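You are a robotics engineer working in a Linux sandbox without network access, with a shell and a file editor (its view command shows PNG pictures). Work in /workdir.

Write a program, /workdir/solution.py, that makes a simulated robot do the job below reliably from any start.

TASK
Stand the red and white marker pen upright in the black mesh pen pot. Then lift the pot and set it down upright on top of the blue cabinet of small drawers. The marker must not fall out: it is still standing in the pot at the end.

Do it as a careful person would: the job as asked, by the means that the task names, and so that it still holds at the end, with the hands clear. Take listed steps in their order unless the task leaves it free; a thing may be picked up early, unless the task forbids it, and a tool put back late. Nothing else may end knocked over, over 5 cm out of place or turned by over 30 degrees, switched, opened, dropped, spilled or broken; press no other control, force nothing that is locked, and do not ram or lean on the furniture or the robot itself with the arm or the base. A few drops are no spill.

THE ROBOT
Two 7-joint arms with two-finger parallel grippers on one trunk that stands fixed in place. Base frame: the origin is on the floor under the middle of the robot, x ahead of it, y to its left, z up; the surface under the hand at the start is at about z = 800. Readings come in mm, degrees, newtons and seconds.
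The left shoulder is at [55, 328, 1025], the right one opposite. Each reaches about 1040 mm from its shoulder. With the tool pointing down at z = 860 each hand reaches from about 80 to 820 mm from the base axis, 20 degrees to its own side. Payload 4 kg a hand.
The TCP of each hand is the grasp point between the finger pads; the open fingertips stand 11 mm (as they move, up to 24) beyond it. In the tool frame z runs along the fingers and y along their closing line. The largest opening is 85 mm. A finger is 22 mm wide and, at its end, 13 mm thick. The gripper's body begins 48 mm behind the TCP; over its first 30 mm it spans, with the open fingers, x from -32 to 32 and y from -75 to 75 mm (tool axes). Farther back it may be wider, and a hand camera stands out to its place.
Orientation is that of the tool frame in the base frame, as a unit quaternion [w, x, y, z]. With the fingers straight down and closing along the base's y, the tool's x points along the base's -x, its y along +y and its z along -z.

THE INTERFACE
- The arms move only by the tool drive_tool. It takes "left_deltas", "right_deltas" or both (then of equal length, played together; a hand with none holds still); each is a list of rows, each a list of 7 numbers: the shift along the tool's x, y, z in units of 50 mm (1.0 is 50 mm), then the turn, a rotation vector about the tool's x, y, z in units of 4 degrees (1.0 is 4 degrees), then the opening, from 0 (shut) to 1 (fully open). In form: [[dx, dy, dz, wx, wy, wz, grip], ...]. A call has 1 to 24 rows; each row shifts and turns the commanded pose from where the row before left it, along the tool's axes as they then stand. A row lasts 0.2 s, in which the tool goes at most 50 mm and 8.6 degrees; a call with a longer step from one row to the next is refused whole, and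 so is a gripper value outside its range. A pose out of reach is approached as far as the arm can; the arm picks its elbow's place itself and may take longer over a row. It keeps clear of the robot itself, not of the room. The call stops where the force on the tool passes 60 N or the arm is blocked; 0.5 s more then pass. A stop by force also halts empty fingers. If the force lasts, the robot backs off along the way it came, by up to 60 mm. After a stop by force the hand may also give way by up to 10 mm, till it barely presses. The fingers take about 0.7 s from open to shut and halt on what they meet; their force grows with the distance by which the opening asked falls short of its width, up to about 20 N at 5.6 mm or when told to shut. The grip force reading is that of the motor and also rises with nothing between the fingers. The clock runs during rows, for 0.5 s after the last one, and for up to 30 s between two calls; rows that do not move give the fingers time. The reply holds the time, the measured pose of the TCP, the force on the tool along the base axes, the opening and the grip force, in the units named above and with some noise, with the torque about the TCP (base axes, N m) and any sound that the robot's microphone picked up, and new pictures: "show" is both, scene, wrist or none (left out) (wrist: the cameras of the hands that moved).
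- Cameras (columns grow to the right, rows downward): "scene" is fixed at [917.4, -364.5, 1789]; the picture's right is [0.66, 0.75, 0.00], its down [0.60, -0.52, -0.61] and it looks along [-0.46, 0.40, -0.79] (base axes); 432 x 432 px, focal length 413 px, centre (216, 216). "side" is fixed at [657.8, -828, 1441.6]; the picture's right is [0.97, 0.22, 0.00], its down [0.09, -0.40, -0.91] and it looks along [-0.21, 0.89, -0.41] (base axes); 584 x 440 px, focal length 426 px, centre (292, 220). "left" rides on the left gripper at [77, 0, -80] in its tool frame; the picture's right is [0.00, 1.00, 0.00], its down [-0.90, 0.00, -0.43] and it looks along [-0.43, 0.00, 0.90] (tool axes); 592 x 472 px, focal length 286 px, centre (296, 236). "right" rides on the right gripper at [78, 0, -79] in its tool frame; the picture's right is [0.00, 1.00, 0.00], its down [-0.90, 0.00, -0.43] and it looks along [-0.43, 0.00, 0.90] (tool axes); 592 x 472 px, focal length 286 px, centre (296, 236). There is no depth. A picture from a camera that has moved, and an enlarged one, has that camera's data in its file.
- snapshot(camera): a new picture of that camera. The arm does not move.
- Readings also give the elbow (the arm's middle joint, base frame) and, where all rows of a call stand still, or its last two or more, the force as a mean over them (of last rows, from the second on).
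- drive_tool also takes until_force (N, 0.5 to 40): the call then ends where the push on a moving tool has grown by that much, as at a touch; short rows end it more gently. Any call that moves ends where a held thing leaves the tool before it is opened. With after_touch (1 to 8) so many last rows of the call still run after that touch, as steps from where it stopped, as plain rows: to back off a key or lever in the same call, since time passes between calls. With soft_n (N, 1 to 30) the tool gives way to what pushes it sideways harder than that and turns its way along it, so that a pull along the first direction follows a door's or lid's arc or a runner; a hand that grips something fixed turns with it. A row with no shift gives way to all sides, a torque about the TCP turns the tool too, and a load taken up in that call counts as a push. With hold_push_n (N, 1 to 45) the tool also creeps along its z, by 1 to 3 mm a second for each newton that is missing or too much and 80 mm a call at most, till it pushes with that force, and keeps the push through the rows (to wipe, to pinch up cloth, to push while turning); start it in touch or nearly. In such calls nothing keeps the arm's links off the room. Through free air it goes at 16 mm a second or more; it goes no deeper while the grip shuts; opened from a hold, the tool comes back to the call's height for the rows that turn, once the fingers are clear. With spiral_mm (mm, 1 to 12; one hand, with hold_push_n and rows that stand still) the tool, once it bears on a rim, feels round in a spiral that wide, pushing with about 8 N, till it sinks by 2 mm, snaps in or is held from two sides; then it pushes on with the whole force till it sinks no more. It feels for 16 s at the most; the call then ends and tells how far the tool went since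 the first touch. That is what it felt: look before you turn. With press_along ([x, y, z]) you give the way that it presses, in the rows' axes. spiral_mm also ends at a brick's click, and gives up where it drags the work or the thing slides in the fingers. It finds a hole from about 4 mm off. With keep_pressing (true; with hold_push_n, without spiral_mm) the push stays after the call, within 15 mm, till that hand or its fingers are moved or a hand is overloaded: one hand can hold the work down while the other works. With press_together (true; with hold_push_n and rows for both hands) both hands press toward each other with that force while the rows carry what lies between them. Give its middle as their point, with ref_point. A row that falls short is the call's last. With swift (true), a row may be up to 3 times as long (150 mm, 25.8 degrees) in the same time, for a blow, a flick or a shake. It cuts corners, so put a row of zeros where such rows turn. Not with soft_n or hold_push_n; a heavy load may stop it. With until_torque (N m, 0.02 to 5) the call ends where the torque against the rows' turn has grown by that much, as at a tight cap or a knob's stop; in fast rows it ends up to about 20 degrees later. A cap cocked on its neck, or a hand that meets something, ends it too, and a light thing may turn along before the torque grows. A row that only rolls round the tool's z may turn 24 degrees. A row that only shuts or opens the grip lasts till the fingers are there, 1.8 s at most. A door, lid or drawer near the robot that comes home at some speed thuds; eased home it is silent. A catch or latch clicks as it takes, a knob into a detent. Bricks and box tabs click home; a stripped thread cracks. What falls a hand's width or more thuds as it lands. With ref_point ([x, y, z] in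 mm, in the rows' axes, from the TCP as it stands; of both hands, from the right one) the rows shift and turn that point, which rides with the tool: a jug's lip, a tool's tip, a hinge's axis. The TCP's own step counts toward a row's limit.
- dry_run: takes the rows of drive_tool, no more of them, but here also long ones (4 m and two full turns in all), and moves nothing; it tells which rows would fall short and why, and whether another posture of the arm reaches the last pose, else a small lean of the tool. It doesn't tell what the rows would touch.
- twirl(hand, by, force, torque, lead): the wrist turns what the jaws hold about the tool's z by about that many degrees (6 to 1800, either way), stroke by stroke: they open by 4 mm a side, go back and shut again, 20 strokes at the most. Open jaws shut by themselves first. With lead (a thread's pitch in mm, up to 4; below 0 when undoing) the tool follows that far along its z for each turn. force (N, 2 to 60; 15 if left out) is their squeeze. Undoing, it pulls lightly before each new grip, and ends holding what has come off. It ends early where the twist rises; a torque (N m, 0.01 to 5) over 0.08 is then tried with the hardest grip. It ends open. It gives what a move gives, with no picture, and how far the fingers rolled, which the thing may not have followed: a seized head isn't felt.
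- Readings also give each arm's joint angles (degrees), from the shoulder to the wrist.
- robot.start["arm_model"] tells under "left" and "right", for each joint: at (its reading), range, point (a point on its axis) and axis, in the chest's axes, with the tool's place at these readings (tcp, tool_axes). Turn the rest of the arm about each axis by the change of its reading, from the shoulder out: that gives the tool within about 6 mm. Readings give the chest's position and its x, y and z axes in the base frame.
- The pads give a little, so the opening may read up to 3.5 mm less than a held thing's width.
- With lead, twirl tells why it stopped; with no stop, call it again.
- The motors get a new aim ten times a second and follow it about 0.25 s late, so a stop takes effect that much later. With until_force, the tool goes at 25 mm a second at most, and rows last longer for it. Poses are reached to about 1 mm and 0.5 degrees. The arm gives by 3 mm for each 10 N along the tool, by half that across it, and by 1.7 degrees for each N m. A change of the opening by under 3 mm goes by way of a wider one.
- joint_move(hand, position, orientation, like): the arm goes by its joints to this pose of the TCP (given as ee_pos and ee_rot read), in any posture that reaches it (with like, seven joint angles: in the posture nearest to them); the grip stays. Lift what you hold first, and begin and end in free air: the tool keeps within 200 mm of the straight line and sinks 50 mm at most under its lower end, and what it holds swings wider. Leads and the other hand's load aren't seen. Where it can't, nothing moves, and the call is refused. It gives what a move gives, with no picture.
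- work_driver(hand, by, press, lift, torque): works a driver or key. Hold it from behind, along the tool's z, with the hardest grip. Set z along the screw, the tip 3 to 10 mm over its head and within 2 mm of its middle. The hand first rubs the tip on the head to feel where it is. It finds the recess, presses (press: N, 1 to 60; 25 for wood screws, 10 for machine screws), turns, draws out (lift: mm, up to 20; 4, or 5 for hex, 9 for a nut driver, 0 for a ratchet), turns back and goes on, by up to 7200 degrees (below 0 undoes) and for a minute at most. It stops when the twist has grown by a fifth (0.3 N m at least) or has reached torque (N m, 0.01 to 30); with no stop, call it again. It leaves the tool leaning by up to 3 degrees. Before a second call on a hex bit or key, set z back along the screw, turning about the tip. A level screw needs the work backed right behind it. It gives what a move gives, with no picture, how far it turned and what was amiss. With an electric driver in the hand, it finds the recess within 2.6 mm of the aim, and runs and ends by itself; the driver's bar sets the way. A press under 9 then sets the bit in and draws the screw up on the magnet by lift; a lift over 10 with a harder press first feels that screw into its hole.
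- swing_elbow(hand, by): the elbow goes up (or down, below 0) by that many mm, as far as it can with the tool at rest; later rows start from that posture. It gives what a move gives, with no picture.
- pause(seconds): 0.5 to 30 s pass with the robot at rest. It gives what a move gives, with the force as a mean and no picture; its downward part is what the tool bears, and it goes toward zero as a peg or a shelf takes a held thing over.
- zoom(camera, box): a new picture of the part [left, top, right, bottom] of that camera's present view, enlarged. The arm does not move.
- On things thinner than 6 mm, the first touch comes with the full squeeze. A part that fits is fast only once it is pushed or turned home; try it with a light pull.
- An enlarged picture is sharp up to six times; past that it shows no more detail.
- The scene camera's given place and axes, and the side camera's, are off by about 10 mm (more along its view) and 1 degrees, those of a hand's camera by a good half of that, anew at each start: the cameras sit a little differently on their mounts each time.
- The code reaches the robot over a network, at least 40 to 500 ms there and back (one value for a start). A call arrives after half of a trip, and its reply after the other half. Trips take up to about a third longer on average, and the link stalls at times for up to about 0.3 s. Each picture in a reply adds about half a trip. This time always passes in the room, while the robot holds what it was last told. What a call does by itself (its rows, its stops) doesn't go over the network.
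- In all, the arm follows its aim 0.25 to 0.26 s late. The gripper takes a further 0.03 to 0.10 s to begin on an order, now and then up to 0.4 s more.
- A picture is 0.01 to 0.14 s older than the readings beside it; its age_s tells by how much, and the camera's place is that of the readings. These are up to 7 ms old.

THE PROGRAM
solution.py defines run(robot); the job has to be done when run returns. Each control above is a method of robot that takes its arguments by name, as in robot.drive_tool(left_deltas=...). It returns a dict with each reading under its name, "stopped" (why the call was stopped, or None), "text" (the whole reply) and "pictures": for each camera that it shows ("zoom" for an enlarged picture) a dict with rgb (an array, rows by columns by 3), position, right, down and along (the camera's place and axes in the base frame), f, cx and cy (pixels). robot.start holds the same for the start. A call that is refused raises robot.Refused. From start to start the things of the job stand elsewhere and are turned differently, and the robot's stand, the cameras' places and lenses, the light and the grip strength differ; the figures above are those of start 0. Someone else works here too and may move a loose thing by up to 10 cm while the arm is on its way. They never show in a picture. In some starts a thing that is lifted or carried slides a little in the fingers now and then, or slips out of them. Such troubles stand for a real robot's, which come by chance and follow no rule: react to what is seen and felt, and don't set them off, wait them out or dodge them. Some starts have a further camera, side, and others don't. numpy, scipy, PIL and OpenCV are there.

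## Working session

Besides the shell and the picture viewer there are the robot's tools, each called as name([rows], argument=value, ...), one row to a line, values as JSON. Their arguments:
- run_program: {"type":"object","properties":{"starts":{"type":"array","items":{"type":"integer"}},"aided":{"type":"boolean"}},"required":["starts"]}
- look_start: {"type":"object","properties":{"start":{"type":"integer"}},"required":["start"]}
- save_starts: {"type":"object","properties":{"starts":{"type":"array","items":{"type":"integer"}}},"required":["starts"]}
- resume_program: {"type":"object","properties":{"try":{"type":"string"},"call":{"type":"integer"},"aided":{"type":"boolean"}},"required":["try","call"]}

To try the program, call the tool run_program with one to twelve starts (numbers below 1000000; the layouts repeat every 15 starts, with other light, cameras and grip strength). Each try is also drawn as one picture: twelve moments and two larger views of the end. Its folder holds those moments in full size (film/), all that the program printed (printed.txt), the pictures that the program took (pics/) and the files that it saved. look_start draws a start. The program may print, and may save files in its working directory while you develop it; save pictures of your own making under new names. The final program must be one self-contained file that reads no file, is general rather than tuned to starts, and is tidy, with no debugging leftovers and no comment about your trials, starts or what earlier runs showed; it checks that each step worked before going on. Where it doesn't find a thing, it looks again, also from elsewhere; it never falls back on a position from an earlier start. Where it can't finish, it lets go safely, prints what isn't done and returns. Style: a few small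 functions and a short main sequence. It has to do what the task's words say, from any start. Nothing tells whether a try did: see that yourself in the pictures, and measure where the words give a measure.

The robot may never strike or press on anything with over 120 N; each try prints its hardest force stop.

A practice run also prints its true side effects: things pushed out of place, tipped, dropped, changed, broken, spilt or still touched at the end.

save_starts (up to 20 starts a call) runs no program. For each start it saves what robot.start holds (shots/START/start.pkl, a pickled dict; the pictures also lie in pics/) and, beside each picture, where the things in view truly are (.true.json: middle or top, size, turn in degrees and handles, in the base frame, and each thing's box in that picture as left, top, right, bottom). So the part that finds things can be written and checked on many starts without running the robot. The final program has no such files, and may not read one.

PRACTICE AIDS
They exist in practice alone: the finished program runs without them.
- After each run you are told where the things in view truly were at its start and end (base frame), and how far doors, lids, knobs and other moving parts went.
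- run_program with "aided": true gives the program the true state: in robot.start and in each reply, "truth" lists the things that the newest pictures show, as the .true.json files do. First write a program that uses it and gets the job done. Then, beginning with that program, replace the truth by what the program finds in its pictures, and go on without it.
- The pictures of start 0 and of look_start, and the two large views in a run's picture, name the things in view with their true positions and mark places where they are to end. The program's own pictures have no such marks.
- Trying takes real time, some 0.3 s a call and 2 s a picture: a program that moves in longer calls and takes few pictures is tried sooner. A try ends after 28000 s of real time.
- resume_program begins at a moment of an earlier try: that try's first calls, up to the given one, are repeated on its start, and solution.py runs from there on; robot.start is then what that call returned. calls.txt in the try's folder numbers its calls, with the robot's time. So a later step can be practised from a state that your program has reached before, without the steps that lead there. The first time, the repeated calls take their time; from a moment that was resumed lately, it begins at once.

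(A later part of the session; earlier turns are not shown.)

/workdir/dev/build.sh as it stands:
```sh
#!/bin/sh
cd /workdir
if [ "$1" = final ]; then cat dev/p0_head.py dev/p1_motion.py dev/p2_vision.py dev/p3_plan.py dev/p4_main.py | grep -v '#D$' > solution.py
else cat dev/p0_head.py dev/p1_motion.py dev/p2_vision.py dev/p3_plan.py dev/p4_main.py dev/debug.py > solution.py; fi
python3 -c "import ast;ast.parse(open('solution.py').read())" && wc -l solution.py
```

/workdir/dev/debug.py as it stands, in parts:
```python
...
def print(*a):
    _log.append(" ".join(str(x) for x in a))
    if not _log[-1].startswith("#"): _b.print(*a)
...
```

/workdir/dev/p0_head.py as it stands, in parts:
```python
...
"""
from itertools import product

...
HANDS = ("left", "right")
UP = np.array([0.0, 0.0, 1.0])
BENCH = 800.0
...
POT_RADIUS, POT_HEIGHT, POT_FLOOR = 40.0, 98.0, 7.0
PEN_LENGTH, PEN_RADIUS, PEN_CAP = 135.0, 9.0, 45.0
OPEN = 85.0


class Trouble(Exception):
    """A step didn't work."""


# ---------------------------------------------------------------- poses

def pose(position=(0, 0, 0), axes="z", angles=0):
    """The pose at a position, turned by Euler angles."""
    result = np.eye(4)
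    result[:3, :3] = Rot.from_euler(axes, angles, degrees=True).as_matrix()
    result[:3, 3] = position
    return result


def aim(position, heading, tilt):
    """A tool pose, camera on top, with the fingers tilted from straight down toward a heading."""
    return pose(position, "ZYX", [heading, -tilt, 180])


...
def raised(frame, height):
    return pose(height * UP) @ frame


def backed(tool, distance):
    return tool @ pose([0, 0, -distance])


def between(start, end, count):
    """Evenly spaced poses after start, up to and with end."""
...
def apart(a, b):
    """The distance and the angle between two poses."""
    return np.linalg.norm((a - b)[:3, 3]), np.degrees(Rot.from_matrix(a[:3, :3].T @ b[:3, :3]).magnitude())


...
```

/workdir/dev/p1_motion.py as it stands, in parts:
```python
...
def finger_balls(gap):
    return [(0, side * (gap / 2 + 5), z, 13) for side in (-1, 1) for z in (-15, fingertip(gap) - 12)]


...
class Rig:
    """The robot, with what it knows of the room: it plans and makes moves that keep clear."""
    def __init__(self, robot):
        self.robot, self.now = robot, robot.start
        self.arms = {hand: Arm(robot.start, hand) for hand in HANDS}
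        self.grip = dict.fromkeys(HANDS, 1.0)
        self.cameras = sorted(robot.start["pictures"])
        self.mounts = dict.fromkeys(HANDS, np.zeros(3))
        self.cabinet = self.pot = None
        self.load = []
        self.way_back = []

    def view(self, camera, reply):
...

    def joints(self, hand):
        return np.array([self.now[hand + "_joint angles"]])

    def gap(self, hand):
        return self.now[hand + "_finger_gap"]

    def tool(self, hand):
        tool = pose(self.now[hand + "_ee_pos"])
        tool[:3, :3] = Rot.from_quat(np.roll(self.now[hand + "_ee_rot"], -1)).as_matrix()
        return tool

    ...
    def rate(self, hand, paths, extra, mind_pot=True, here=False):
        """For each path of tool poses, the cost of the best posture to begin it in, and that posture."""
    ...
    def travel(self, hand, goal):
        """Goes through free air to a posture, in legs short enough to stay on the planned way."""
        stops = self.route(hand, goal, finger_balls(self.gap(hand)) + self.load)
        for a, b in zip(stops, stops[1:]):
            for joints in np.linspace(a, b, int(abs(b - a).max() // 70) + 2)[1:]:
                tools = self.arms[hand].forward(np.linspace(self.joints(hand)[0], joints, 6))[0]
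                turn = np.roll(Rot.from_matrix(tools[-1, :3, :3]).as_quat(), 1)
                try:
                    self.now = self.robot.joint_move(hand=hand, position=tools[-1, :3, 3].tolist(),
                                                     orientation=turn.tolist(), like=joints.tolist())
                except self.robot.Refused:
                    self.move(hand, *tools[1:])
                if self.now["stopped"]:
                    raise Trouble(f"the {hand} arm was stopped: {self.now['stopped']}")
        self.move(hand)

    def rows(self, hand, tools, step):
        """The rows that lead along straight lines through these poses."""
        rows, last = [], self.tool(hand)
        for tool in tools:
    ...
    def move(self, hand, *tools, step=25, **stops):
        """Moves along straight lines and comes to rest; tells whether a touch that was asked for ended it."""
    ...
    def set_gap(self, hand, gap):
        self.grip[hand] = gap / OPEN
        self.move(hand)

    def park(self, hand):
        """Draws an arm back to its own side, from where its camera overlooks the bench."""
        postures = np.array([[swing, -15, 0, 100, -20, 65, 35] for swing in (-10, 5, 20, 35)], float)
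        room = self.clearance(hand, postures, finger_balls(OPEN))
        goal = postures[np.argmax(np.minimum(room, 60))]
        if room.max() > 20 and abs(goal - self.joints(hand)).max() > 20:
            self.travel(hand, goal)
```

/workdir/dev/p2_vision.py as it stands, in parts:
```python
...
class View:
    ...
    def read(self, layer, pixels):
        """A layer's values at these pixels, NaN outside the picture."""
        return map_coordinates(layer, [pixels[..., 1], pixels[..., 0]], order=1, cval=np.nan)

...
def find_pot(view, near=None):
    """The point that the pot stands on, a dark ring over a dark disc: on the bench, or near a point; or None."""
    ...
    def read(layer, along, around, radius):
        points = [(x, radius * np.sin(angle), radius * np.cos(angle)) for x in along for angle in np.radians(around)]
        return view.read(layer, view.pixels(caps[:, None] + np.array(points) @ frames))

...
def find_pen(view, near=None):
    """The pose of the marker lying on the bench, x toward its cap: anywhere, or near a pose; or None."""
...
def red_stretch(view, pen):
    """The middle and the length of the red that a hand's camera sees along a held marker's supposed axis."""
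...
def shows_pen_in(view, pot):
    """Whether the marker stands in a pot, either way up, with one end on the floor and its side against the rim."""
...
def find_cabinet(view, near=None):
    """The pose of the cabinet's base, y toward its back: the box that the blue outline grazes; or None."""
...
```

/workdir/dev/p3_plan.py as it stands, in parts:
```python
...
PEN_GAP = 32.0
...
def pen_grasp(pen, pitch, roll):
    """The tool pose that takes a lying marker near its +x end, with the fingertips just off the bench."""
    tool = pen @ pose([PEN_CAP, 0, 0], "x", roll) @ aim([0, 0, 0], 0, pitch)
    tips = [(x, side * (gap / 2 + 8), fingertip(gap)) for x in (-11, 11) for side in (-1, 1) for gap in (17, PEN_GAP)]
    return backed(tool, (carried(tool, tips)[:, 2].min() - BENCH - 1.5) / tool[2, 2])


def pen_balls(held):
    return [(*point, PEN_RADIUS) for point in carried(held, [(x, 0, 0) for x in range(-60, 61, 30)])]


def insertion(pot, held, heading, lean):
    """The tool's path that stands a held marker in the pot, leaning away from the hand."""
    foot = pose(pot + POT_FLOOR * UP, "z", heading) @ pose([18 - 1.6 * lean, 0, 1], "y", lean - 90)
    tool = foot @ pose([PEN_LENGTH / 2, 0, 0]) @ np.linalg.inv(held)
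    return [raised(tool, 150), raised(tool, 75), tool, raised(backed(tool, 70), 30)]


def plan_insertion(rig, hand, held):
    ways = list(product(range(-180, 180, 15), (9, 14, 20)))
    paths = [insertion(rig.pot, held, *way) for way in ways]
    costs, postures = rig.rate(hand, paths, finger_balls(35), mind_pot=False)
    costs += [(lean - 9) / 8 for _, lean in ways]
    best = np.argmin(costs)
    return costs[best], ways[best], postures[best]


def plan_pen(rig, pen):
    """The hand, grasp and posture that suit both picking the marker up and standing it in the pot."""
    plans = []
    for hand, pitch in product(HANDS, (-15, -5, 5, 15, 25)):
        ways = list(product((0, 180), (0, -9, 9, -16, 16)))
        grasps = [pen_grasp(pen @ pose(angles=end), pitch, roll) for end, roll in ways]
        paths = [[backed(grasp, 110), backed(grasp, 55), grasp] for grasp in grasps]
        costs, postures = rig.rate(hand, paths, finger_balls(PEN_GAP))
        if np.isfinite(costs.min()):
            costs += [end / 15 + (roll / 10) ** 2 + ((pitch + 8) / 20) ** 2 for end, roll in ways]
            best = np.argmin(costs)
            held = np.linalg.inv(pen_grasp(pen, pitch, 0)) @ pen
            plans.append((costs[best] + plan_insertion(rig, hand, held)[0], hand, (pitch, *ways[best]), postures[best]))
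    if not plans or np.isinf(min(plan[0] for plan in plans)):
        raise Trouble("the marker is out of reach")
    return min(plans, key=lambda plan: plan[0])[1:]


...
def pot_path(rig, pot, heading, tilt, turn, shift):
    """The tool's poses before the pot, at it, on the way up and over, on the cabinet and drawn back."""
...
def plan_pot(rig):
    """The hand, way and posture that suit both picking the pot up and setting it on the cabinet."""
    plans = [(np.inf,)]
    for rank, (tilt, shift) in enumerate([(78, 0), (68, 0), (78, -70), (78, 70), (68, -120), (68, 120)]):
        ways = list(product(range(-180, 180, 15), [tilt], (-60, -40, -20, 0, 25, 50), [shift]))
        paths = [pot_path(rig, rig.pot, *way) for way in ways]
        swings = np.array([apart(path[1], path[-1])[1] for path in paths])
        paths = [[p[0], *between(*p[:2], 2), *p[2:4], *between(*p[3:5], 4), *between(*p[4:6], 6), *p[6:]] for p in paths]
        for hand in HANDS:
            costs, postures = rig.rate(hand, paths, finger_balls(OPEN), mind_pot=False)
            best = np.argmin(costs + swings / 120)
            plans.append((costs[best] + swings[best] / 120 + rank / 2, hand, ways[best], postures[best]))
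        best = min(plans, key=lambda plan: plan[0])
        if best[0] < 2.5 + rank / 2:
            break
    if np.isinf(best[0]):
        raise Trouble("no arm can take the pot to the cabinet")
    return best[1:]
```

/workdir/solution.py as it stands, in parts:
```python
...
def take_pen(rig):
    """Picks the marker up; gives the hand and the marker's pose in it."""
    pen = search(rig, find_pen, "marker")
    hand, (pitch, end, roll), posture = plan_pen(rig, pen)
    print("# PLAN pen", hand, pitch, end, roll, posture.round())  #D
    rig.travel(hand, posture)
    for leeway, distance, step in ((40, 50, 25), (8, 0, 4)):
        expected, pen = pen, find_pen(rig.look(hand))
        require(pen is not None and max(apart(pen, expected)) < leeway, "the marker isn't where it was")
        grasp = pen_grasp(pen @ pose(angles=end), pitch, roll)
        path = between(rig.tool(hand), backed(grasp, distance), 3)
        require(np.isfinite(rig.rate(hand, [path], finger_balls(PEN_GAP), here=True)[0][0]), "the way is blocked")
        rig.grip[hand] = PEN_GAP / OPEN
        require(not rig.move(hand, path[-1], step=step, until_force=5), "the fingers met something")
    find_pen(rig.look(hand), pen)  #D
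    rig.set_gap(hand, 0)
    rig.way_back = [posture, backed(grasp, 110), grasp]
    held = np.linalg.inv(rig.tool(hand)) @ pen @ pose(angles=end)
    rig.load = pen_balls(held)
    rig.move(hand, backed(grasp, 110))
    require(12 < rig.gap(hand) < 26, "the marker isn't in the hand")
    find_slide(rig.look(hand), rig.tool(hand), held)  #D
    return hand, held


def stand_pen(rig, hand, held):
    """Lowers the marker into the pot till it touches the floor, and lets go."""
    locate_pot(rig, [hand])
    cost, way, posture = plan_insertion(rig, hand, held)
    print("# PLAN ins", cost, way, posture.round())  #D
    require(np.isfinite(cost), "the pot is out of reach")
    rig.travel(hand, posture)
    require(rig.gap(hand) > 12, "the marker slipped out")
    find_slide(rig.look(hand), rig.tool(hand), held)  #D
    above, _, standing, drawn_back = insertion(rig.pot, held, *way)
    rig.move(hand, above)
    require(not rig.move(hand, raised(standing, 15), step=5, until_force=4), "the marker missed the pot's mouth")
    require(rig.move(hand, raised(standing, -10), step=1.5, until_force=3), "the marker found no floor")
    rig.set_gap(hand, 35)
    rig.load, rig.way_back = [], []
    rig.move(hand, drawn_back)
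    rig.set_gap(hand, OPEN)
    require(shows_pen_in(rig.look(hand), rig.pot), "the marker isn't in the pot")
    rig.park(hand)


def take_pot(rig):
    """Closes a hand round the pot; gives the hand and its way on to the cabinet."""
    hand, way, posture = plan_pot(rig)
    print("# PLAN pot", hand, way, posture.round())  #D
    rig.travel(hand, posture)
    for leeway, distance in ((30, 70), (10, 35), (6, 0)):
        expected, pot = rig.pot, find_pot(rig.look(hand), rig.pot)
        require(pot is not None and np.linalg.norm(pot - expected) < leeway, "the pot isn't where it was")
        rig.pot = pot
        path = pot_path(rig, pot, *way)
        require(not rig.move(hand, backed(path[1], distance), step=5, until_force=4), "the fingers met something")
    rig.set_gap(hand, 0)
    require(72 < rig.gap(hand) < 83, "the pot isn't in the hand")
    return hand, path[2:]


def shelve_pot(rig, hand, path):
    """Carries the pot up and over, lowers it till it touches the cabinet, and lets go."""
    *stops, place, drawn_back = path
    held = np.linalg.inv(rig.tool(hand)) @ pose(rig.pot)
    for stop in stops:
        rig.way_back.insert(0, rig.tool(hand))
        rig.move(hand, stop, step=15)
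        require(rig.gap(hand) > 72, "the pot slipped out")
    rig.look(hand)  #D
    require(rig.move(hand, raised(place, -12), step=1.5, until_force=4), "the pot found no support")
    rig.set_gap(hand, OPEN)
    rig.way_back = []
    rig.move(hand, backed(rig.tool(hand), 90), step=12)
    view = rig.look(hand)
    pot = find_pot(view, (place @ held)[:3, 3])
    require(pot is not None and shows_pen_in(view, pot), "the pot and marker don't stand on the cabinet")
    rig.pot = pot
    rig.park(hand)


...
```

```bash
cd /workdir; python3 - <<'EOF'
p='dev/p1_motion.py'; s=open(p).read()
s=s.replace('''        self.load = []
        self.way_back = []
''','''        self.load, self.way_back, self.visited = [], [], []
''')
s=s.replace('''    def joints(self, hand):''','''    def visits(self, tools, radius):
        """For each pose, how often a hand has already looked from, or been stopped, about there."""
        return np.array([sum(apart(tool, before)[0] < radius for before in self.visited) for tool in tools])

    def joints(self, hand):''')
open(p,'w').write(s)
p='dev/p3_plan.py'; s=open(p).read()
s=s.replace('''            best = np.argmin(costs)
            held =''','''            costs += 8 * rig.visits(grasps, 45)
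            best = np.argmin(costs)
            held =''')
s=s.replace('''    if not plans or np.isinf(min(plan[0] for plan in plans)):
        raise Trouble("the marker is out of reach")
''','''    require(any(np.isfinite(plan[0]) for plan in plans), "the marker is out of reach")
''')
s=s.replace('''    if np.isinf(best[0]):
        raise Trouble("no arm can take the pot to the cabinet")
''','''    require(np.isfinite(best[0]), "no arm can take the pot to the cabinet")
''')
open(p,'w').write(s)
p='dev/p0_head.py'; s=open(p).read()
s=s.replace('''    """A step didn't work."""
''','''    """A step didn't work."""


def require(condition, trouble):
    if not condition:
        raise Trouble(trouble)
''')
open(p,'w').write(s)
EOF
cat > dev/p4_main.py <<'EOF'


# ---------------------------------------------------------------- looking

def near_views(rig, point, distance, tilts, hands=HANDS, count=3):
    """Views of a point by a hand's camera, each from another side."""
    tools = [aim(point, *way) @ pose([distance / 5 - 60, 0, -distance]) for way in product(range(-180, 180, 20), tilts)]
    for _ in range(count):
        ratings = [rig.rate(hand, [[tool] for tool in tools], finger_balls(OPEN) + rig.load) for hand in hands]
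        costs = np.array([cost for cost, _ in ratings]) + 1.5 * rig.visits(tools, 120)
        if np.isinf(costs.min()):
            return
        arm, best = np.unravel_index(costs.argmin(), costs.shape)
        rig.travel(hands[arm], ratings[arm][1][best])
        rig.visited.append(tools[best])
        view = rig.look(hands[arm])
        if not rig.load:
            rig.park(hands[arm])
        yield view


def far_views(rig):
    """Views of the bench: by each camera in turn from where it is, and then from above one part after another."""
    for _ in rig.cameras:
        rig.cameras = rig.cameras[1:] + rig.cameras[:1]
        yield rig.look(rig.cameras[-1])
    for spot in ((500, 0), (400, -250), (650, -200), (400, 250), (700, 0)):
        yield from near_views(rig, [*spot, BENCH], 420, (15, 30), count=1)


def sight(views, find, name):
    """What the first of these views to show a thing makes of it, and that view."""
    for view in views:
        found = find(view)
        if found is not None:
            return found, view
    raise Trouble(f"the {name} isn't to be seen")


def locate_cabinet(rig):
    if rig.cabinet is None:
        rig.cabinet, _ = sight(far_views(rig), find_cabinet, "cabinet")
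    views = near_views(rig, rig.cabinet[:3, 3] + 180 * UP, 420, (50, 60))
    rig.cabinet, _ = sight(views, lambda view: find_cabinet(view, rig.cabinet), "cabinet")


def locate_pot(rig, hands=HANDS):
    """Takes the pot's place from near by; tells whether the marker stands in it."""
    rig.pot, view = sight(near_views(rig, rig.pot + POT_HEIGHT / 2 * UP, 220, (50, 65), hands), find_pot, "pot")
    return shows_pen_in(view, rig.pot)


def locate_pen(rig):
    pen, _ = sight(far_views(rig), find_pen, "marker")
    return sight(near_views(rig, pen[:3, 3], 220, (10, 25, 40)), find_pen, "marker")[0]


# ---------------------------------------------------------------- steps

def approach(rig, hand, tool, gap, step):
    """Feels its way to a pose, with the fingers so far apart."""
    costs, _ = rig.rate(hand, [between(rig.tool(hand), tool, 3)], finger_balls(gap), mind_pot=gap < OPEN, here=True)
    require(np.isfinite(costs[0]), "the hand's way is blocked")
    rig.grip[hand] = gap / OPEN
    if rig.move(hand, tool, step=step, until_force=4):
        rig.visited.append(tool)
        raise Trouble("the fingers met something")


def take_pen(rig, pen):
    """Picks the marker up by one end; gives the hand, the marker's pose in it and how it looks there."""
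    hand, (pitch, end, roll), posture = plan_pen(rig, pen)
    print("# PLAN pen", hand, pitch, end, roll, posture.round())  #D
    rig.travel(hand, posture)
    for leeway, distance in ((20, 50), (8, 0)):
        expected, pen = pen, find_pen(rig.look(hand))
        require(pen is not None and max(apart(pen, expected)) < leeway, "the marker isn't where it was")
        grasp = pen_grasp(pen @ pose(angles=end), pitch, roll)
        approach(rig, hand, backed(grasp, distance), PEN_GAP, 4)
    rig.set_gap(hand, 0)
    require(12 < rig.gap(hand) < 26, "the marker isn't between the fingers")
    pen = pen @ pose(angles=end)
    held, look = np.linalg.inv(rig.tool(hand)) @ pen, red_stretch(rig.look(hand), pen)
    print("# stretch", look)  #D
    rig.load, rig.way_back = pen_balls(held), [posture, grasp]
    rig.move(hand, backed(grasp, 110))
    check_pen(rig, hand, held, look)
    return hand, held, look


def check_pen(rig, hand, held, look):
    require(rig.gap(hand) > 12, "the marker slipped out")
    change = red_stretch(rig.look(hand), rig.tool(hand) @ held) - look
    print("# change", change)  #D
    require(np.all(abs(change) < [10, 7]), "the marker slid in the fingers")


def stand_pen(rig, hand, held, look):
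    """Lowers the marker into the pot till it touches the floor, and lets go."""
    locate_pot(rig, [hand])
    cost, way, posture = plan_insertion(rig, hand, held)
    print("# PLAN ins", cost, way, posture.round())  #D
    require(np.isfinite(cost), "the pot is out of reach")
    rig.travel(hand, posture)
    check_pen(rig, hand, held, look)
    above, _, standing, drawn_back = insertion(rig.pot, held, *way)
    rig.move(hand, above)
    rig.way_back.insert(0, above)
    require(not rig.move(hand, raised(standing, 18), step=5, until_force=4), "the marker missed the pot's mouth")
    require(rig.move(hand, raised(standing, -15), step=1.5, until_force=3), "the marker found no floor")
    rig.release(hand, 35)
    rig.move(hand, drawn_back)
    rig.set_gap(hand, OPEN)
    require(shows_pen_in(rig.look(hand), rig.pot), "the marker isn't in the pot")
    rig.park(hand)


def take_pot(rig):
    """Closes a hand round the pot; gives the hand and its way on to the cabinet."""
    hand, way, posture = plan_pot(rig)
    print("# PLAN pot", hand, way, posture.round())  #D
    rig.travel(hand, posture)
    for leeway, distance in ((25, 70), (10, 35), (6, 0)):
        pot = find_pot(rig.look(hand), rig.pot)
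        require(pot is not None and np.linalg.norm(pot - rig.pot) < leeway, "the pot isn't where it was")
        rig.pot = pot
        _, grasp, *path = pot_path(rig, pot, *way)
        approach(rig, hand, backed(grasp, distance), OPEN, 5)
    rig.set_gap(hand, 0)
    require(72 < rig.gap(hand) < 83, "the pot isn't between the fingers")
    return hand, path


def shelve_pot(rig, hand, path):
    """Carries the pot up and over, lowers it till it touches the cabinet, and lets go."""
    *stops, place, _ = path
    held = np.linalg.inv(rig.tool(hand)) @ pose(rig.pot)
    for stop in stops:
        rig.way_back.insert(0, rig.tool(hand))
        rig.move(hand, stop, step=15)
        require(rig.gap(hand) > 72, "the pot slipped out")
    rig.way_back.insert(0, rig.tool(hand))
    require(rig.move(hand, raised(place, -12), step=1.5, until_force=4), "the pot found no support")
    rig.release(hand, OPEN)
    rig.pot = (place @ held)[:3, 3]
    rig.move(hand, backed(rig.tool(hand), 90), step=12)
    view = rig.look(hand)
    rig.park(hand)
    views = chain([view], near_views(rig, rig.pot + POT_HEIGHT / 2 * UP, 220, (50, 65)))
    rig.pot, view = sight(views, lambda view: find_pot(view, rig.pot), "pot on the cabinet")
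    require(shows_pen_in(view, rig.pot), "the marker isn't in the pot any more")


def put_back(rig, hand):
    """Takes what a hand holds back along the way it came, and sets it down."""
    while len(rig.way_back) > 1:
        if rig.way_back[0].ndim == 1:
            rig.travel(hand, rig.way_back[0])
        else:
            rig.move(hand, rig.way_back[0], step=15)
        del rig.way_back[0]
    rig.move(hand, raised(rig.way_back[0], -1), step=3, until_force=4)


def let_go(rig):
    """Puts back what is held, draws the hands clear and parks them."""
    for hand in sorted(HANDS, key=rig.grip.get):
        rig.move(hand)
        if rig.way_back and rig.gap(hand) > 10:
            put_back(rig, hand)
        rig.release(hand, np.clip(rig.gap(hand) + 8, PEN_GAP, OPEN))
        if rig.tool(hand)[2, 3] < BENCH + 200:
            ways = [[backed(rig.tool(hand), distance)] for distance in (90, 60, 30)]
            clear = np.isfinite(rig.rate(hand, ways, [], mind_pot=False, here=True)[0])
            rig.move(hand, *(ways[clear.argmax()] if clear.any() else []), step=12)
        rig.set_gap(hand, OPEN)
        rig.park(hand)


def do_job(rig):
    rig.pot, _ = sight(far_views(rig), find_pot, "pot")
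    rig.filled = locate_pot(rig)
    if not rig.filled:
        stand_pen(rig, *take_pen(rig, locate_pen(rig)))
        rig.filled = True
    shelve_pot(rig, *take_pot(rig))


def attempt(rig, *steps):
    """Runs steps till one doesn't work; tells whether all did."""
    try:
        for step in steps:
            step(rig)
    except (Trouble, rig.robot.Refused) as trouble:
        print(f"Stopped short: {trouble}.")
        return False
    return True


def run(robot):
    rig = Rig(robot)
    for step in (locate_cabinet, do_job):
        if not any(attempt(rig, let_go, step) for _ in range(ATTEMPTS)):
            attempt(rig, let_go)
            print("Not done:", "the pot isn't on the cabinet" + ("." if rig.filled else ", nor the marker in it."))
            return
    print("Done: the pot stands on the cabinet with the marker in it.")
EOF
python3 - <<'EOF'
p='/workdir/dev/p1_motion.py'; s=open(p).read()
s=s.replace('''        self.cabinet = self.pot = None
''','''        for hand in HANDS:
            self.view(hand, robot.start)
        self.cabinet, self.pot, self.filled = find_cabinet(self.view("scene", robot.start)), None, False
''')
s=s.replace('''    def park(self, hand):''','''    def release(self, hand, gap):
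        self.set_gap(hand, gap)
        self.load, self.way_back = [], []

    def park(self, hand):''')
s=s.replace('''                if self.now["stopped"]:
                    raise Trouble(f"the {hand} arm was stopped: {self.now['stopped']}")
''','''                require(not self.now["stopped"], f"the {hand} arm was stopped on its way")
''')
s=s.replace('''            if self.now["stopped"]:
                if stops:
                    return True
                raise Trouble(f"the {hand} arm was stopped: {self.now['stopped']}")
        if tools and np.any(np.array(apart(self.tool(hand), tools[-1])) > [8, 4]):
            raise Trouble(f"the {hand} hand fell short")
''','''            if self.now["stopped"]:
                require(stops, f"the {hand} arm was stopped on its way")
                return True
        require(not tools or np.all(np.less(apart(self.tool(hand), tools[-1]), [8, 4])), f"the {hand} hand fell short")
''')
open(p,'w').write(s)
p='/workdir/dev/p0_head.py'; s=open(p).read()
s=s.replace("from itertools import product","from itertools import chain, product").replace("OPEN = 85.0\n","OPEN = 85.0\nATTEMPTS = 7\n")
open(p,'w').write(s)
EOF
dev/build.sh
```

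```text
830 solution.py
```

```bash
cd /workdir; sed -i 's/rig.visits(grasps, 45)/rig.visits(grasps, 55)/' dev/p3_plan.py; cat > dev/inject.py <<'EOF'


# ---- development fault injection (not part of the final program)
_SCEN = {757: "tail", 387: "slid", 701: "rim", 451: "nosupport", 725: "droppen", 615: "droppotlow", 676: "tail", 353: "droppothigh"}
_job = run
def run(robot):
    x = next(t for t in robot.start["truth"] if t["name"] == "marker pen")["centre"][0]
    scen = _SCEN.get(round(x)); print("SCENARIO", scen); G = globals(); once = [True]
    def first():
        return once.pop() if once else False
    if scen == "tail":
        f = G["plan_pen"]
        def g(rig, pen):
            hand, (pitch, end, roll), q = f(rig, pen @ pose(angles=180)); return hand, (pitch, 180 - end, roll), q
        G["plan_pen"] = g
    if scen in ("slid", "droppen"):
        f = G["check_pen"]; n = [0]
        def g(rig, hand, held, look):
            n[0] += 1
            if scen == "slid" and n[0] == 2: look = look + 20
            if scen == "droppen" and n[0] == 1: rig.set_gap(hand, 30); rig.set_gap(hand, 0)
            f(rig, hand, held, look)
        G["check_pen"] = g
    if scen == "rim":
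        f = G["stand_pen"]; lp = G["locate_pot"]
        def g(rig, hands=HANDS):
            r = lp(rig, hands)
            if rig.load and first(): rig.pot = rig.pot + [0, -40, 0]
            return r
        G["locate_pot"] = g
    if scen == "nosupport":
        f = G["shelve_pot"]
        G["shelve_pot"] = lambda rig, hand, path: f(rig, hand, path[:-2] + [raised(path[-2], 30), path[-1]] if first() else path)
    if scen in ("droppotlow", "droppothigh"):
        f = G["shelve_pot"]
        def g(rig, hand, path):
            if first():
                rig.move(hand, *path[:2 if scen == "droppotlow" else 3], step=15); rig.set_gap(hand, OPEN); rig.set_gap(hand, 0)
                path = path[1 if scen == "droppotlow" else 2:]
            f(rig, hand, path)
        G["shelve_pot"] = g
    _job(robot)
EOF
cat dev/p0_head.py dev/p1_motion.py dev/p2_vision.py dev/p3_plan.py dev/p4_main.py dev/inject.py dev/debug.py > solution.py
```

```text
(no output)
```

run_program(starts=[20,21,22,23,24,26,29], aided=true)

```text
start 20: the program ran to its end; ended at 268 s after 134 calls; force stops 0; side effects: none; picture: runs/011_start20/film.png
truly, at the start (base frame, mm): marker pen middle [757.0, -166.0, 809.0], turned 37.0 degrees; pen pot middle [650.0, -62.0, 849.0], turned -38.0 degrees; small parts cabinet top top [854.0, 147.0, 1100.0], turned -45.0 degrees; top left small parts cabinet drawer middle [748.0, 246.0, 1048.0], slid to 0.0 (shut 0.0, open 125.0); second left small parts cabinet drawer middle [748.0, 246.0, 975.0], slid to 0.0 (shut 0.0, open 125.0); third left small parts cabinet drawer middle [748.0, 246.0, 902.0], slid to 0.0 (shut 0.0, open 125.0)
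truly, at the end (base frame, mm): marker pen middle [861.0, 129.0, 1171.0], turned 148.0 degrees; pen pot middle [844.0, 139.0, 1149.0], turned -33.0 degrees; small parts cabinet top top [854.0, 147.0, 1100.0], turned -45.0 degrees; top left small parts cabinet drawer middle [748.0, 246.0, 1048.0], slid to 0.0 (shut 0.0, open 125.0); second left small parts cabinet drawer middle [748.0, 246.0, 975.0], slid to 0.0 (shut 0.0, open 125.0); top second small parts cabinet drawer middle [816.0, 178.0, 1048.0], slid to 0.0 (shut 0.0, open 125.0); third left small parts cabinet drawer middle [748.0, 246.0, 902.0], slid to 0.0 (shut 0.0, open 125.0)
truly, parts that move: top left small parts cabinet drawer slides from 0 (shut) to 125 (open) mm: 0 at the start, 0 to 0 on the way, 0 at the end; second left small parts cabinet drawer slides from 0 (shut) to 125 (open) mm: 0 at the start, 0 to 0 on the way, 0 at the end; third left small parts cabinet drawer slides from 0 (shut) to 125 (open) mm: 0 at the start, 0 to 0 on the way, 0 at the end; top second small parts cabinet drawer slides from 0 (shut) to 125 (open) mm: 0 at the start, 0 to 0 on the way, 0 at the end; second second small parts cabinet drawer slides from 0 (shut) to 125 (open) mm: 0 at the start, 0 to 0 on the way, 0 at the end; top third small parts cabinet drawer slides from 0 (shut) to 125 (open) mm: 0 at the start, 0 to 0 on the way, 0 at the end; second right small parts cabinet drawer slides from 0 (shut) to 125 (open) mm: 0 at the start, 0 to 0 on the way, 0 at the end; second third small parts cabinet drawer slides from 0 (shut) to 125 (open) mm: 0 at the start, 0 to 0 on the way, 0 at the end
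SCENARIO tail
Stopped short: the marker isn't where it was.
Done: the pot stands on the cabinet with the marker in it.

start 21: the program ran to its end; ended at 299 s after 152 calls; force stops 0; side effects: none; picture: runs/011_start21/film.png
truly, at the start (base frame, mm): marker pen middle [387.0, -23.0, 809.0], turned -12.0 degrees; pen pot middle [482.0, 208.0, 849.0], turned -158.0 degrees; small parts cabinet top top [783.0, 288.0, 1100.0], turned -45.0 degrees; coin cell middle [658.0, 352.0, 1032.0], turned 45.0 degrees; top left small parts cabinet drawer middle [677.0, 388.0, 1048.0], slid to 0.0 (shut 0.0, open 125.0)
truly, at the end (base frame, mm): marker pen middle [785.0, 303.0, 1171.0], turned 100.0 degrees; pen pot middle [785.0, 282.0, 1149.0], turned -174.0 degrees; small parts cabinet top top [783.0, 288.0, 1100.0], turned -45.0 degrees; top left small parts cabinet drawer middle [677.0, 388.0, 1048.0], slid to 0.0 (shut 0.0, open 125.0); second left small parts cabinet drawer middle [677.0, 388.0, 975.0], slid to 0.0 (shut 0.0, open 125.0); top second small parts cabinet drawer middle [746.0, 319.0, 1048.0], slid to 0.0 (shut 0.0, open 125.0); second second small parts cabinet drawer middle [746.0, 319.0, 975.0], slid to 0.0 (shut 0.0, open 125.0); third left small parts cabinet drawer middle [677.0, 388.0, 902.0], slid to 0.0 (shut 0.0, open 125.0); top third small parts cabinet drawer middle [814.0, 251.0, 1048.0], slid to 0.0 (shut 0.0, open 125.0); third second small parts cabinet drawer middle [746.0, 319.0, 902.0], slid to 0.0 (shut 0.0, open 125.0)
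truly, parts that move: top left small parts cabinet drawer slides from 0 (shut) to 125 (open) mm: 0 at the start, 0 to 0 on the way, 0 at the end; second left small parts cabinet drawer slides from 0 (shut) to 125 (open) mm: 0 at the start, 0 to 0 on the way, 0 at the end; top second small parts cabinet drawer slides from 0 (shut) to 125 (open) mm: 0 at the start, 0 to 0 on the way, 0 at the end; second second small parts cabinet drawer slides from 0 (shut) to 125 (open) mm: 0 at the start, 0 to 0 on the way, 0 at the end; third left small parts cabinet drawer slides from 0 (shut) to 125 (open) mm: 0 at the start, 0 to 0 on the way, 0 at the end; top third small parts cabinet drawer slides from 0 (shut) to 125 (open) mm: 0 at the start, 0 to 0 on the way, 0 at the end; third second small parts cabinet drawer slides from 0 (shut) to 125 (open) mm: 0 at the start, 0 to 0 on the way, 0 at the end; second third small parts cabinet drawer slides from 0 (shut) to 125 (open) mm: 0 at the start, 0 to 0 on the way, 0 at the end
SCENARIO slid
Stopped short: the marker slid in the fingers.
Done: the pot stands on the cabinet with the marker in it.

start 22: the program ran to its end; ended at 423 s after 199 calls; force stops 0; side effects: none; picture: runs/011_start22/film.png
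truly, at the start (base frame, mm): marker pen middle [701.0, 19.0, 809.0], turned 96.0 degrees; pen pot middle [561.0, 132.0, 849.0], turned 6.0 degrees; small parts cabinet top top [783.0, 288.0, 1100.0], turned -45.0 degrees; coin cell middle [658.0, 352.0, 1032.0], turned 45.0 degrees; top left small parts cabinet drawer middle [677.0, 388.0, 1048.0], slid to 0.0 (shut 0.0, open 125.0)
truly, at the end (base frame, mm): marker pen middle [787.0, 300.0, 1171.0], turned 41.0 degrees; pen pot middle [772.0, 289.0, 1149.0], turned 5.0 degrees; small parts cabinet top top [783.0, 288.0, 1100.0], turned -45.0 degrees; top left small parts cabinet drawer middle [677.0, 388.0, 1048.0], slid to 0.0 (shut 0.0, open 125.0); second left small parts cabinet drawer middle [677.0, 388.0, 975.0], slid to 0.0 (shut 0.0, open 125.0); top second small parts cabinet drawer middle [746.0, 319.0, 1048.0], slid to 0.0 (shut 0.0, open 125.0); second second small parts cabinet drawer middle [746.0, 319.0, 975.0], slid to 0.0 (shut 0.0, open 125.0); third left small parts cabinet drawer middle [677.0, 388.0, 902.0], slid to 0.0 (shut 0.0, open 125.0); top third small parts cabinet drawer middle [814.0, 251.0, 1048.0], slid to 0.0 (shut 0.0, open 125.0); third second small parts cabinet drawer middle [746.0, 319.0, 902.0], slid to 0.0 (shut 0.0, open 125.0)
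truly, parts that move: top left small parts cabinet drawer slides from 0 (shut) to 125 (open) mm: 0 at the start, 0 to 0 on the way, 0 at the end; second left small parts cabinet drawer slides from 0 (shut) to 125 (open) mm: 0 at the start, 0 to 0 on the way, 0 at the end; top second small parts cabinet drawer slides from 0 (shut) to 125 (open) mm: 0 at the start, 0 to 0 on the way, 0 at the end; second second small parts cabinet drawer slides from 0 (shut) to 125 (open) mm: 0 at the start, 0 to 0 on the way, 0 at the end; third left small parts cabinet drawer slides from 0 (shut) to 125 (open) mm: 0 at the start, 0 to 0 on the way, 0 at the end; top third small parts cabinet drawer slides from 0 (shut) to 125 (open) mm: 0 at the start, 0 to 0 on the way, 0 at the end; third second small parts cabinet drawer slides from 0 (shut) to 125 (open) mm: 0 at the start, 0 to 0 on the way, 0 at the end; second third small parts cabinet drawer slides from 0 (shut) to 125 (open) mm: 0 at the start, 0 to 0 on the way, 0 at the end
SCENARIO rim
Stopped short: the marker isn't where it was.
Stopped short: the marker missed the pot's mouth.
Done: the pot stands on the cabinet with the marker in it.

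start 23: the program ran to its end; ended at 303 s after 135 calls; force stops 0; side effects: none; picture: runs/011_start23/film.png
truly, at the start (base frame, mm): marker pen middle [451.0, -54.0, 809.0], turned 128.0 degrees; pen pot middle [721.0, 66.0, 849.0], turned -169.0 degrees; small parts cabinet top top [819.0, 324.0, 1100.0], turned -45.0 degrees; top left small parts cabinet drawer middle [712.0, 423.0, 1048.0], slid to 0.0 (shut 0.0, open 125.0); second left small parts cabinet drawer middle [712.0, 423.0, 975.0], slid to 0.0 (shut 0.0, open 125.0); top second small parts cabinet drawer middle [781.0, 355.0, 1048.0], slid to 0.0 (shut 0.0, open 125.0); third left small parts cabinet drawer middle [712.0, 423.0, 902.0], slid to 0.0 (shut 0.0, open 125.0); nail brush middle [776.0, -213.0, 817.0], turned -25.0 degrees; second second small parts cabinet drawer middle [781.0, 355.0, 975.0], slid to 0.0 (shut 0.0, open 125.0)
truly, at the end (base frame, mm): marker pen middle [817.0, 330.0, 1171.0], turned 4.0 degrees; pen pot middle [798.0, 324.0, 1149.0], turned -163.0 degrees; small parts cabinet top top [819.0, 324.0, 1100.0], turned -45.0 degrees; top left small parts cabinet drawer middle [712.0, 423.0, 1048.0], slid to 0.0 (shut 0.0, open 125.0); second left small parts cabinet drawer middle [712.0, 423.0, 975.0], slid to 0.0 (shut 0.0, open 125.0); top second small parts cabinet drawer middle [781.0, 355.0, 1048.0], slid to 0.0 (shut 0.0, open 125.0); second second small parts cabinet drawer middle [781.0, 355.0, 975.0], slid to 0.0 (shut 0.0, open 125.0); third left small parts cabinet drawer middle [712.0, 423.0, 902.0], slid to 0.0 (shut 0.0, open 125.0); top third small parts cabinet drawer middle [850.0, 286.0, 1048.0], slid to 0.0 (shut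 0.0, open 125.0)
truly, parts that move: top left small parts cabinet drawer slides from 0 (shut) to 125 (open) mm: 0 at the start, 0 to 0 on the way, 0 at the end; second left small parts cabinet drawer slides from 0 (shut) to 125 (open) mm: 0 at the start, 0 to 0 on the way, 0 at the end; top second small parts cabinet drawer slides from 0 (shut) to 125 (open) mm: 0 at the start, 0 to 0 on the way, 0 at the end; third left small parts cabinet drawer slides from 0 (shut) to 125 (open) mm: 0 at the start, 0 to 0 on the way, 0 at the end; second second small parts cabinet drawer slides from 0 (shut) to 125 (open) mm: 0 at the start, 0 to 0 on the way, 0 at the end; top third small parts cabinet drawer slides from 0 (shut) to 125 (open) mm: 0 at the start, 0 to 0 on the way, 0 at the end; third second small parts cabinet drawer slides from 0 (shut) to 125 (open) mm: 0 at the start, 0 to 0 on the way, 0 at the end; second right small parts cabinet drawer slides from 0 (shut) to 125 (open) mm: 0 at the start, 0 to 0 on the way, 0 at the end
SCENARIO nosupport
Stopped short: the pot found no support.
Done: the pot stands on the cabinet with the marker in it.

start 24: the program ran to its end; ended at 485 s after 224 calls; force stops 0; side effects: none; picture: runs/011_start24/film.png
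truly, at the start (base frame, mm): marker pen middle [725.0, -226.0, 809.0], turned -142.0 degrees; pen pot middle [655.0, 117.0, 849.0], turned 17.0 degrees; small parts cabinet top top [783.0, 288.0, 1100.0], turned -45.0 degrees; nail brush middle [688.0, -373.0, 817.0], turned -25.0 degrees; coin cell middle [658.0, 352.0, 1032.0], turned 45.0 degrees
truly, at the end (base frame, mm): marker pen middle [796.0, 301.0, 1171.0], turned 43.0 degrees; pen pot middle [783.0, 287.0, 1149.0], turned 17.0 degrees; small parts cabinet top top [783.0, 288.0, 1100.0], turned -45.0 degrees; coin cell middle [658.0, 352.0, 1032.0], turned 45.0 degrees; top left small parts cabinet drawer middle [677.0, 388.0, 1048.0], slid to 0.0 (shut 0.0, open 125.0); coin cell middle [727.0, 284.0, 1032.0], turned 145.0 degrees; second left small parts cabinet drawer middle [677.0, 388.0, 975.0], slid to 0.0 (shut 0.0, open 125.0); top second small parts cabinet drawer middle [746.0, 319.0, 1048.0], slid to 0.0 (shut 0.0, open 125.0); second second small parts cabinet drawer middle [746.0, 319.0, 975.0], slid to 0.0 (shut 0.0, open 125.0); third left small parts cabinet drawer middle [677.0, 388.0, 902.0], slid to 0.0 (shut 0.0, open 125.0); top third small parts cabinet drawer middle [814.0, 251.0, 1048.0], slid to 0.0 (shut 0.0, open 125.0); third second small parts cabinet drawer middle [746.0, 319.0, 902.0], slid to 0.0 (shut 0.0, open 125.0)
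truly, parts that move: top left small parts cabinet drawer slides from 0 (shut) to 125 (open) mm: 0 at the start, 0 to 0 on the way, 0 at the end; top second small parts cabinet drawer slides from 0 (shut) to 125 (open) mm: 0 at the start, 0 to 0 on the way, 0 at the end; second left small parts cabinet drawer slides from 0 (shut) to 125 (open) mm: 0 at the start, 0 to 0 on the way, 0 at the end; second second small parts cabinet drawer slides from 0 (shut) to 125 (open) mm: 0 at the start, 0 to 0 on the way, 0 at the end; top third small parts cabinet drawer slides from 0 (shut) to 125 (open) mm: 0 at the start, 0 to 0 on the way, 0 at the end; third left small parts cabinet drawer slides from 0 (shut) to 125 (open) mm: 0 at the start, 0 to 0 on the way, 0 at the end; third second small parts cabinet drawer slides from 0 (shut) to 125 (open) mm: 0 at the start, 0 to 0 on the way, 0 at the end; second third small parts cabinet drawer slides from 0 (shut) to 125 (open) mm: 0 at the start, 0 to 0 on the way, 0 at the end
SCENARIO droppen
Stopped short: the marker isn't where it was.
Stopped short: the marker slipped out.
Stopped short: the right arm has no clear way.
Done: the pot stands on the cabinet with the marker in it.

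start 26: the program ran to its end; ended at 323 s after 159 calls; force stops 0; side effects: none; picture: runs/011_start26/film.png
truly, at the start (base frame, mm): marker pen middle [615.0, -102.0, 809.0], turned 36.0 degrees; pen pot middle [689.0, 117.0, 849.0], turned -156.0 degrees; small parts cabinet top top [783.0, 288.0, 1100.0], turned -45.0 degrees; nail brush middle [689.0, -371.0, 817.0], turned -25.0 degrees; coin cell middle [658.0, 352.0, 1032.0], turned 45.0 degrees
truly, at the end (base frame, mm): marker pen middle [791.0, 290.0, 1165.0], turned 52.0 degrees; pen pot middle [786.0, 287.0, 1149.0], turned -151.0 degrees; small parts cabinet top top [783.0, 288.0, 1100.0], turned -45.0 degrees; top left small parts cabinet drawer middle [677.0, 388.0, 1048.0], slid to 0.0 (shut 0.0, open 125.0); second left small parts cabinet drawer middle [677.0, 388.0, 975.0], slid to 0.0 (shut 0.0, open 125.0); top second small parts cabinet drawer middle [746.0, 319.0, 1048.0], slid to 0.0 (shut 0.0, open 125.0); second second small parts cabinet drawer middle [746.0, 319.0, 975.0], slid to 0.0 (shut 0.0, open 125.0); third left small parts cabinet drawer middle [677.0, 388.0, 902.0], slid to 0.0 (shut 0.0, open 125.0); top third small parts cabinet drawer middle [814.0, 251.0, 1048.0], slid to 0.0 (shut 0.0, open 125.0); third second small parts cabinet drawer middle [746.0, 319.0, 902.0], slid to 0.0 (shut 0.0, open 125.0)
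truly, parts that move: top left small parts cabinet drawer slides from 0 (shut) to 125 (open) mm: 0 at the start, 0 to 0 on the way, 0 at the end; top second small parts cabinet drawer slides from 0 (shut) to 125 (open) mm: 0 at the start, 0 to 0 on the way, 0 at the end; second left small parts cabinet drawer slides from 0 (shut) to 125 (open) mm: 0 at the start, 0 to 0 on the way, 0 at the end; second second small parts cabinet drawer slides from 0 (shut) to 125 (open) mm: 0 at the start, 0 to 0 on the way, 0 at the end; third left small parts cabinet drawer slides from 0 (shut) to 125 (open) mm: 0 at the start, 0 to 0 on the way, 0 at the end; top third small parts cabinet drawer slides from 0 (shut) to 125 (open) mm: 0 at the start, 0 to 0 on the way, 0 at the end; third second small parts cabinet drawer slides from 0 (shut) to 125 (open) mm: 0 at the start, 0 to 0 on the way, 0 at the end; second third small parts cabinet drawer slides from 0 (shut) to 125 (open) mm: 0 at the start, 0 to 0 on the way, 0 at the end
SCENARIO droppotlow
Stopped short: the marker isn't where it was.
Stopped short: the pot slipped out.
Done: the pot stands on the cabinet with the marker in it.

start 29: the program ran to its end; ended at 278 s after 128 calls; force stops 0; side effects: none; picture: runs/011_start29/film.png
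truly, at the start (base frame, mm): marker pen middle [676.0, 21.0, 809.0], turned -19.0 degrees; pen pot middle [737.0, -132.0, 849.0], turned -80.0 degrees; small parts cabinet top top [783.0, 288.0, 1100.0], turned -45.0 degrees; coin cell middle [658.0, 352.0, 1032.0], turned 45.0 degrees; top left small parts cabinet drawer middle [677.0, 388.0, 1048.0], slid to 0.0 (shut 0.0, open 125.0); second left small parts cabinet drawer middle [677.0, 388.0, 975.0], slid to 0.0 (shut 0.0, open 125.0); top second small parts cabinet drawer middle [746.0, 319.0, 1048.0], slid to 0.0 (shut 0.0, open 125.0); third left small parts cabinet drawer middle [677.0, 388.0, 902.0], slid to 0.0 (shut 0.0, open 125.0); second second small parts cabinet drawer middle [746.0, 319.0, 975.0], slid to 0.0 (shut 0.0, open 125.0); bottom left small parts cabinet drawer middle [677.0, 388.0, 829.0], slid to 0.0 (shut 0.0, open 125.0); third second small parts cabinet drawer middle [746.0, 319.0, 902.0], slid to 0.0 (shut 0.0, open 125.0)
truly, at the end (base frame, mm): marker pen middle [800.0, 277.0, 1171.0], turned 166.0 degrees; pen pot middle [780.0, 282.0, 1149.0], turned -80.0 degrees; small parts cabinet top top [783.0, 288.0, 1100.0], turned -45.0 degrees; top left small parts cabinet drawer middle [677.0, 388.0, 1048.0], slid to 0.0 (shut 0.0, open 125.0); second left small parts cabinet drawer middle [677.0, 388.0, 975.0], slid to 0.0 (shut 0.0, open 125.0); top second small parts cabinet drawer middle [746.0, 319.0, 1048.0], slid to 0.0 (shut 0.0, open 125.0); second second small parts cabinet drawer middle [746.0, 319.0, 975.0], slid to 0.0 (shut 0.0, open 125.0); third left small parts cabinet drawer middle [677.0, 388.0, 902.0], slid to 0.0 (shut 0.0, open 125.0); top third small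 parts cabinet drawer middle [814.0, 251.0, 1048.0], slid to 0.0 (shut 0.0, open 125.0); third second small parts cabinet drawer middle [746.0, 319.0, 902.0], slid to 0.0 (shut 0.0, open 125.0)
truly, parts that move: top left small parts cabinet drawer slides from 0 (shut) to 125 (open) mm: 0 at the start, 0 to 0 on the way, 0 at the end; second left small parts cabinet drawer slides from 0 (shut) to 125 (open) mm: 0 at the start, 0 to 0 on the way, 0 at the end; top second small parts cabinet drawer slides from 0 (shut) to 125 (open) mm: 0 at the start, 0 to 0 on the way, 0 at the end; third left small parts cabinet drawer slides from 0 (shut) to 125 (open) mm: 0 at the start, 0 to 0 on the way, 0 at the end; second second small parts cabinet drawer slides from 0 (shut) to 125 (open) mm: 0 at the start, 0 to 0 on the way, 0 at the end; bottom left small parts cabinet drawer slides from 0 (shut) to 125 (open) mm: 0 at the start, 0 to 0 on the way, 0 at the end; third second small parts cabinet drawer slides from 0 (shut) to 125 (open) mm: 0 at the start, 0 to 0 on the way, 0 at the end; top third small parts cabinet drawer slides from 0 (shut) to 125 (open) mm: 0 at the start, 0 to 0 on the way, 0 at the end
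SCENARIO tail
Stopped short: the marker isn't where it was.
Done: the pot stands on the cabinet with the marker in it.
```

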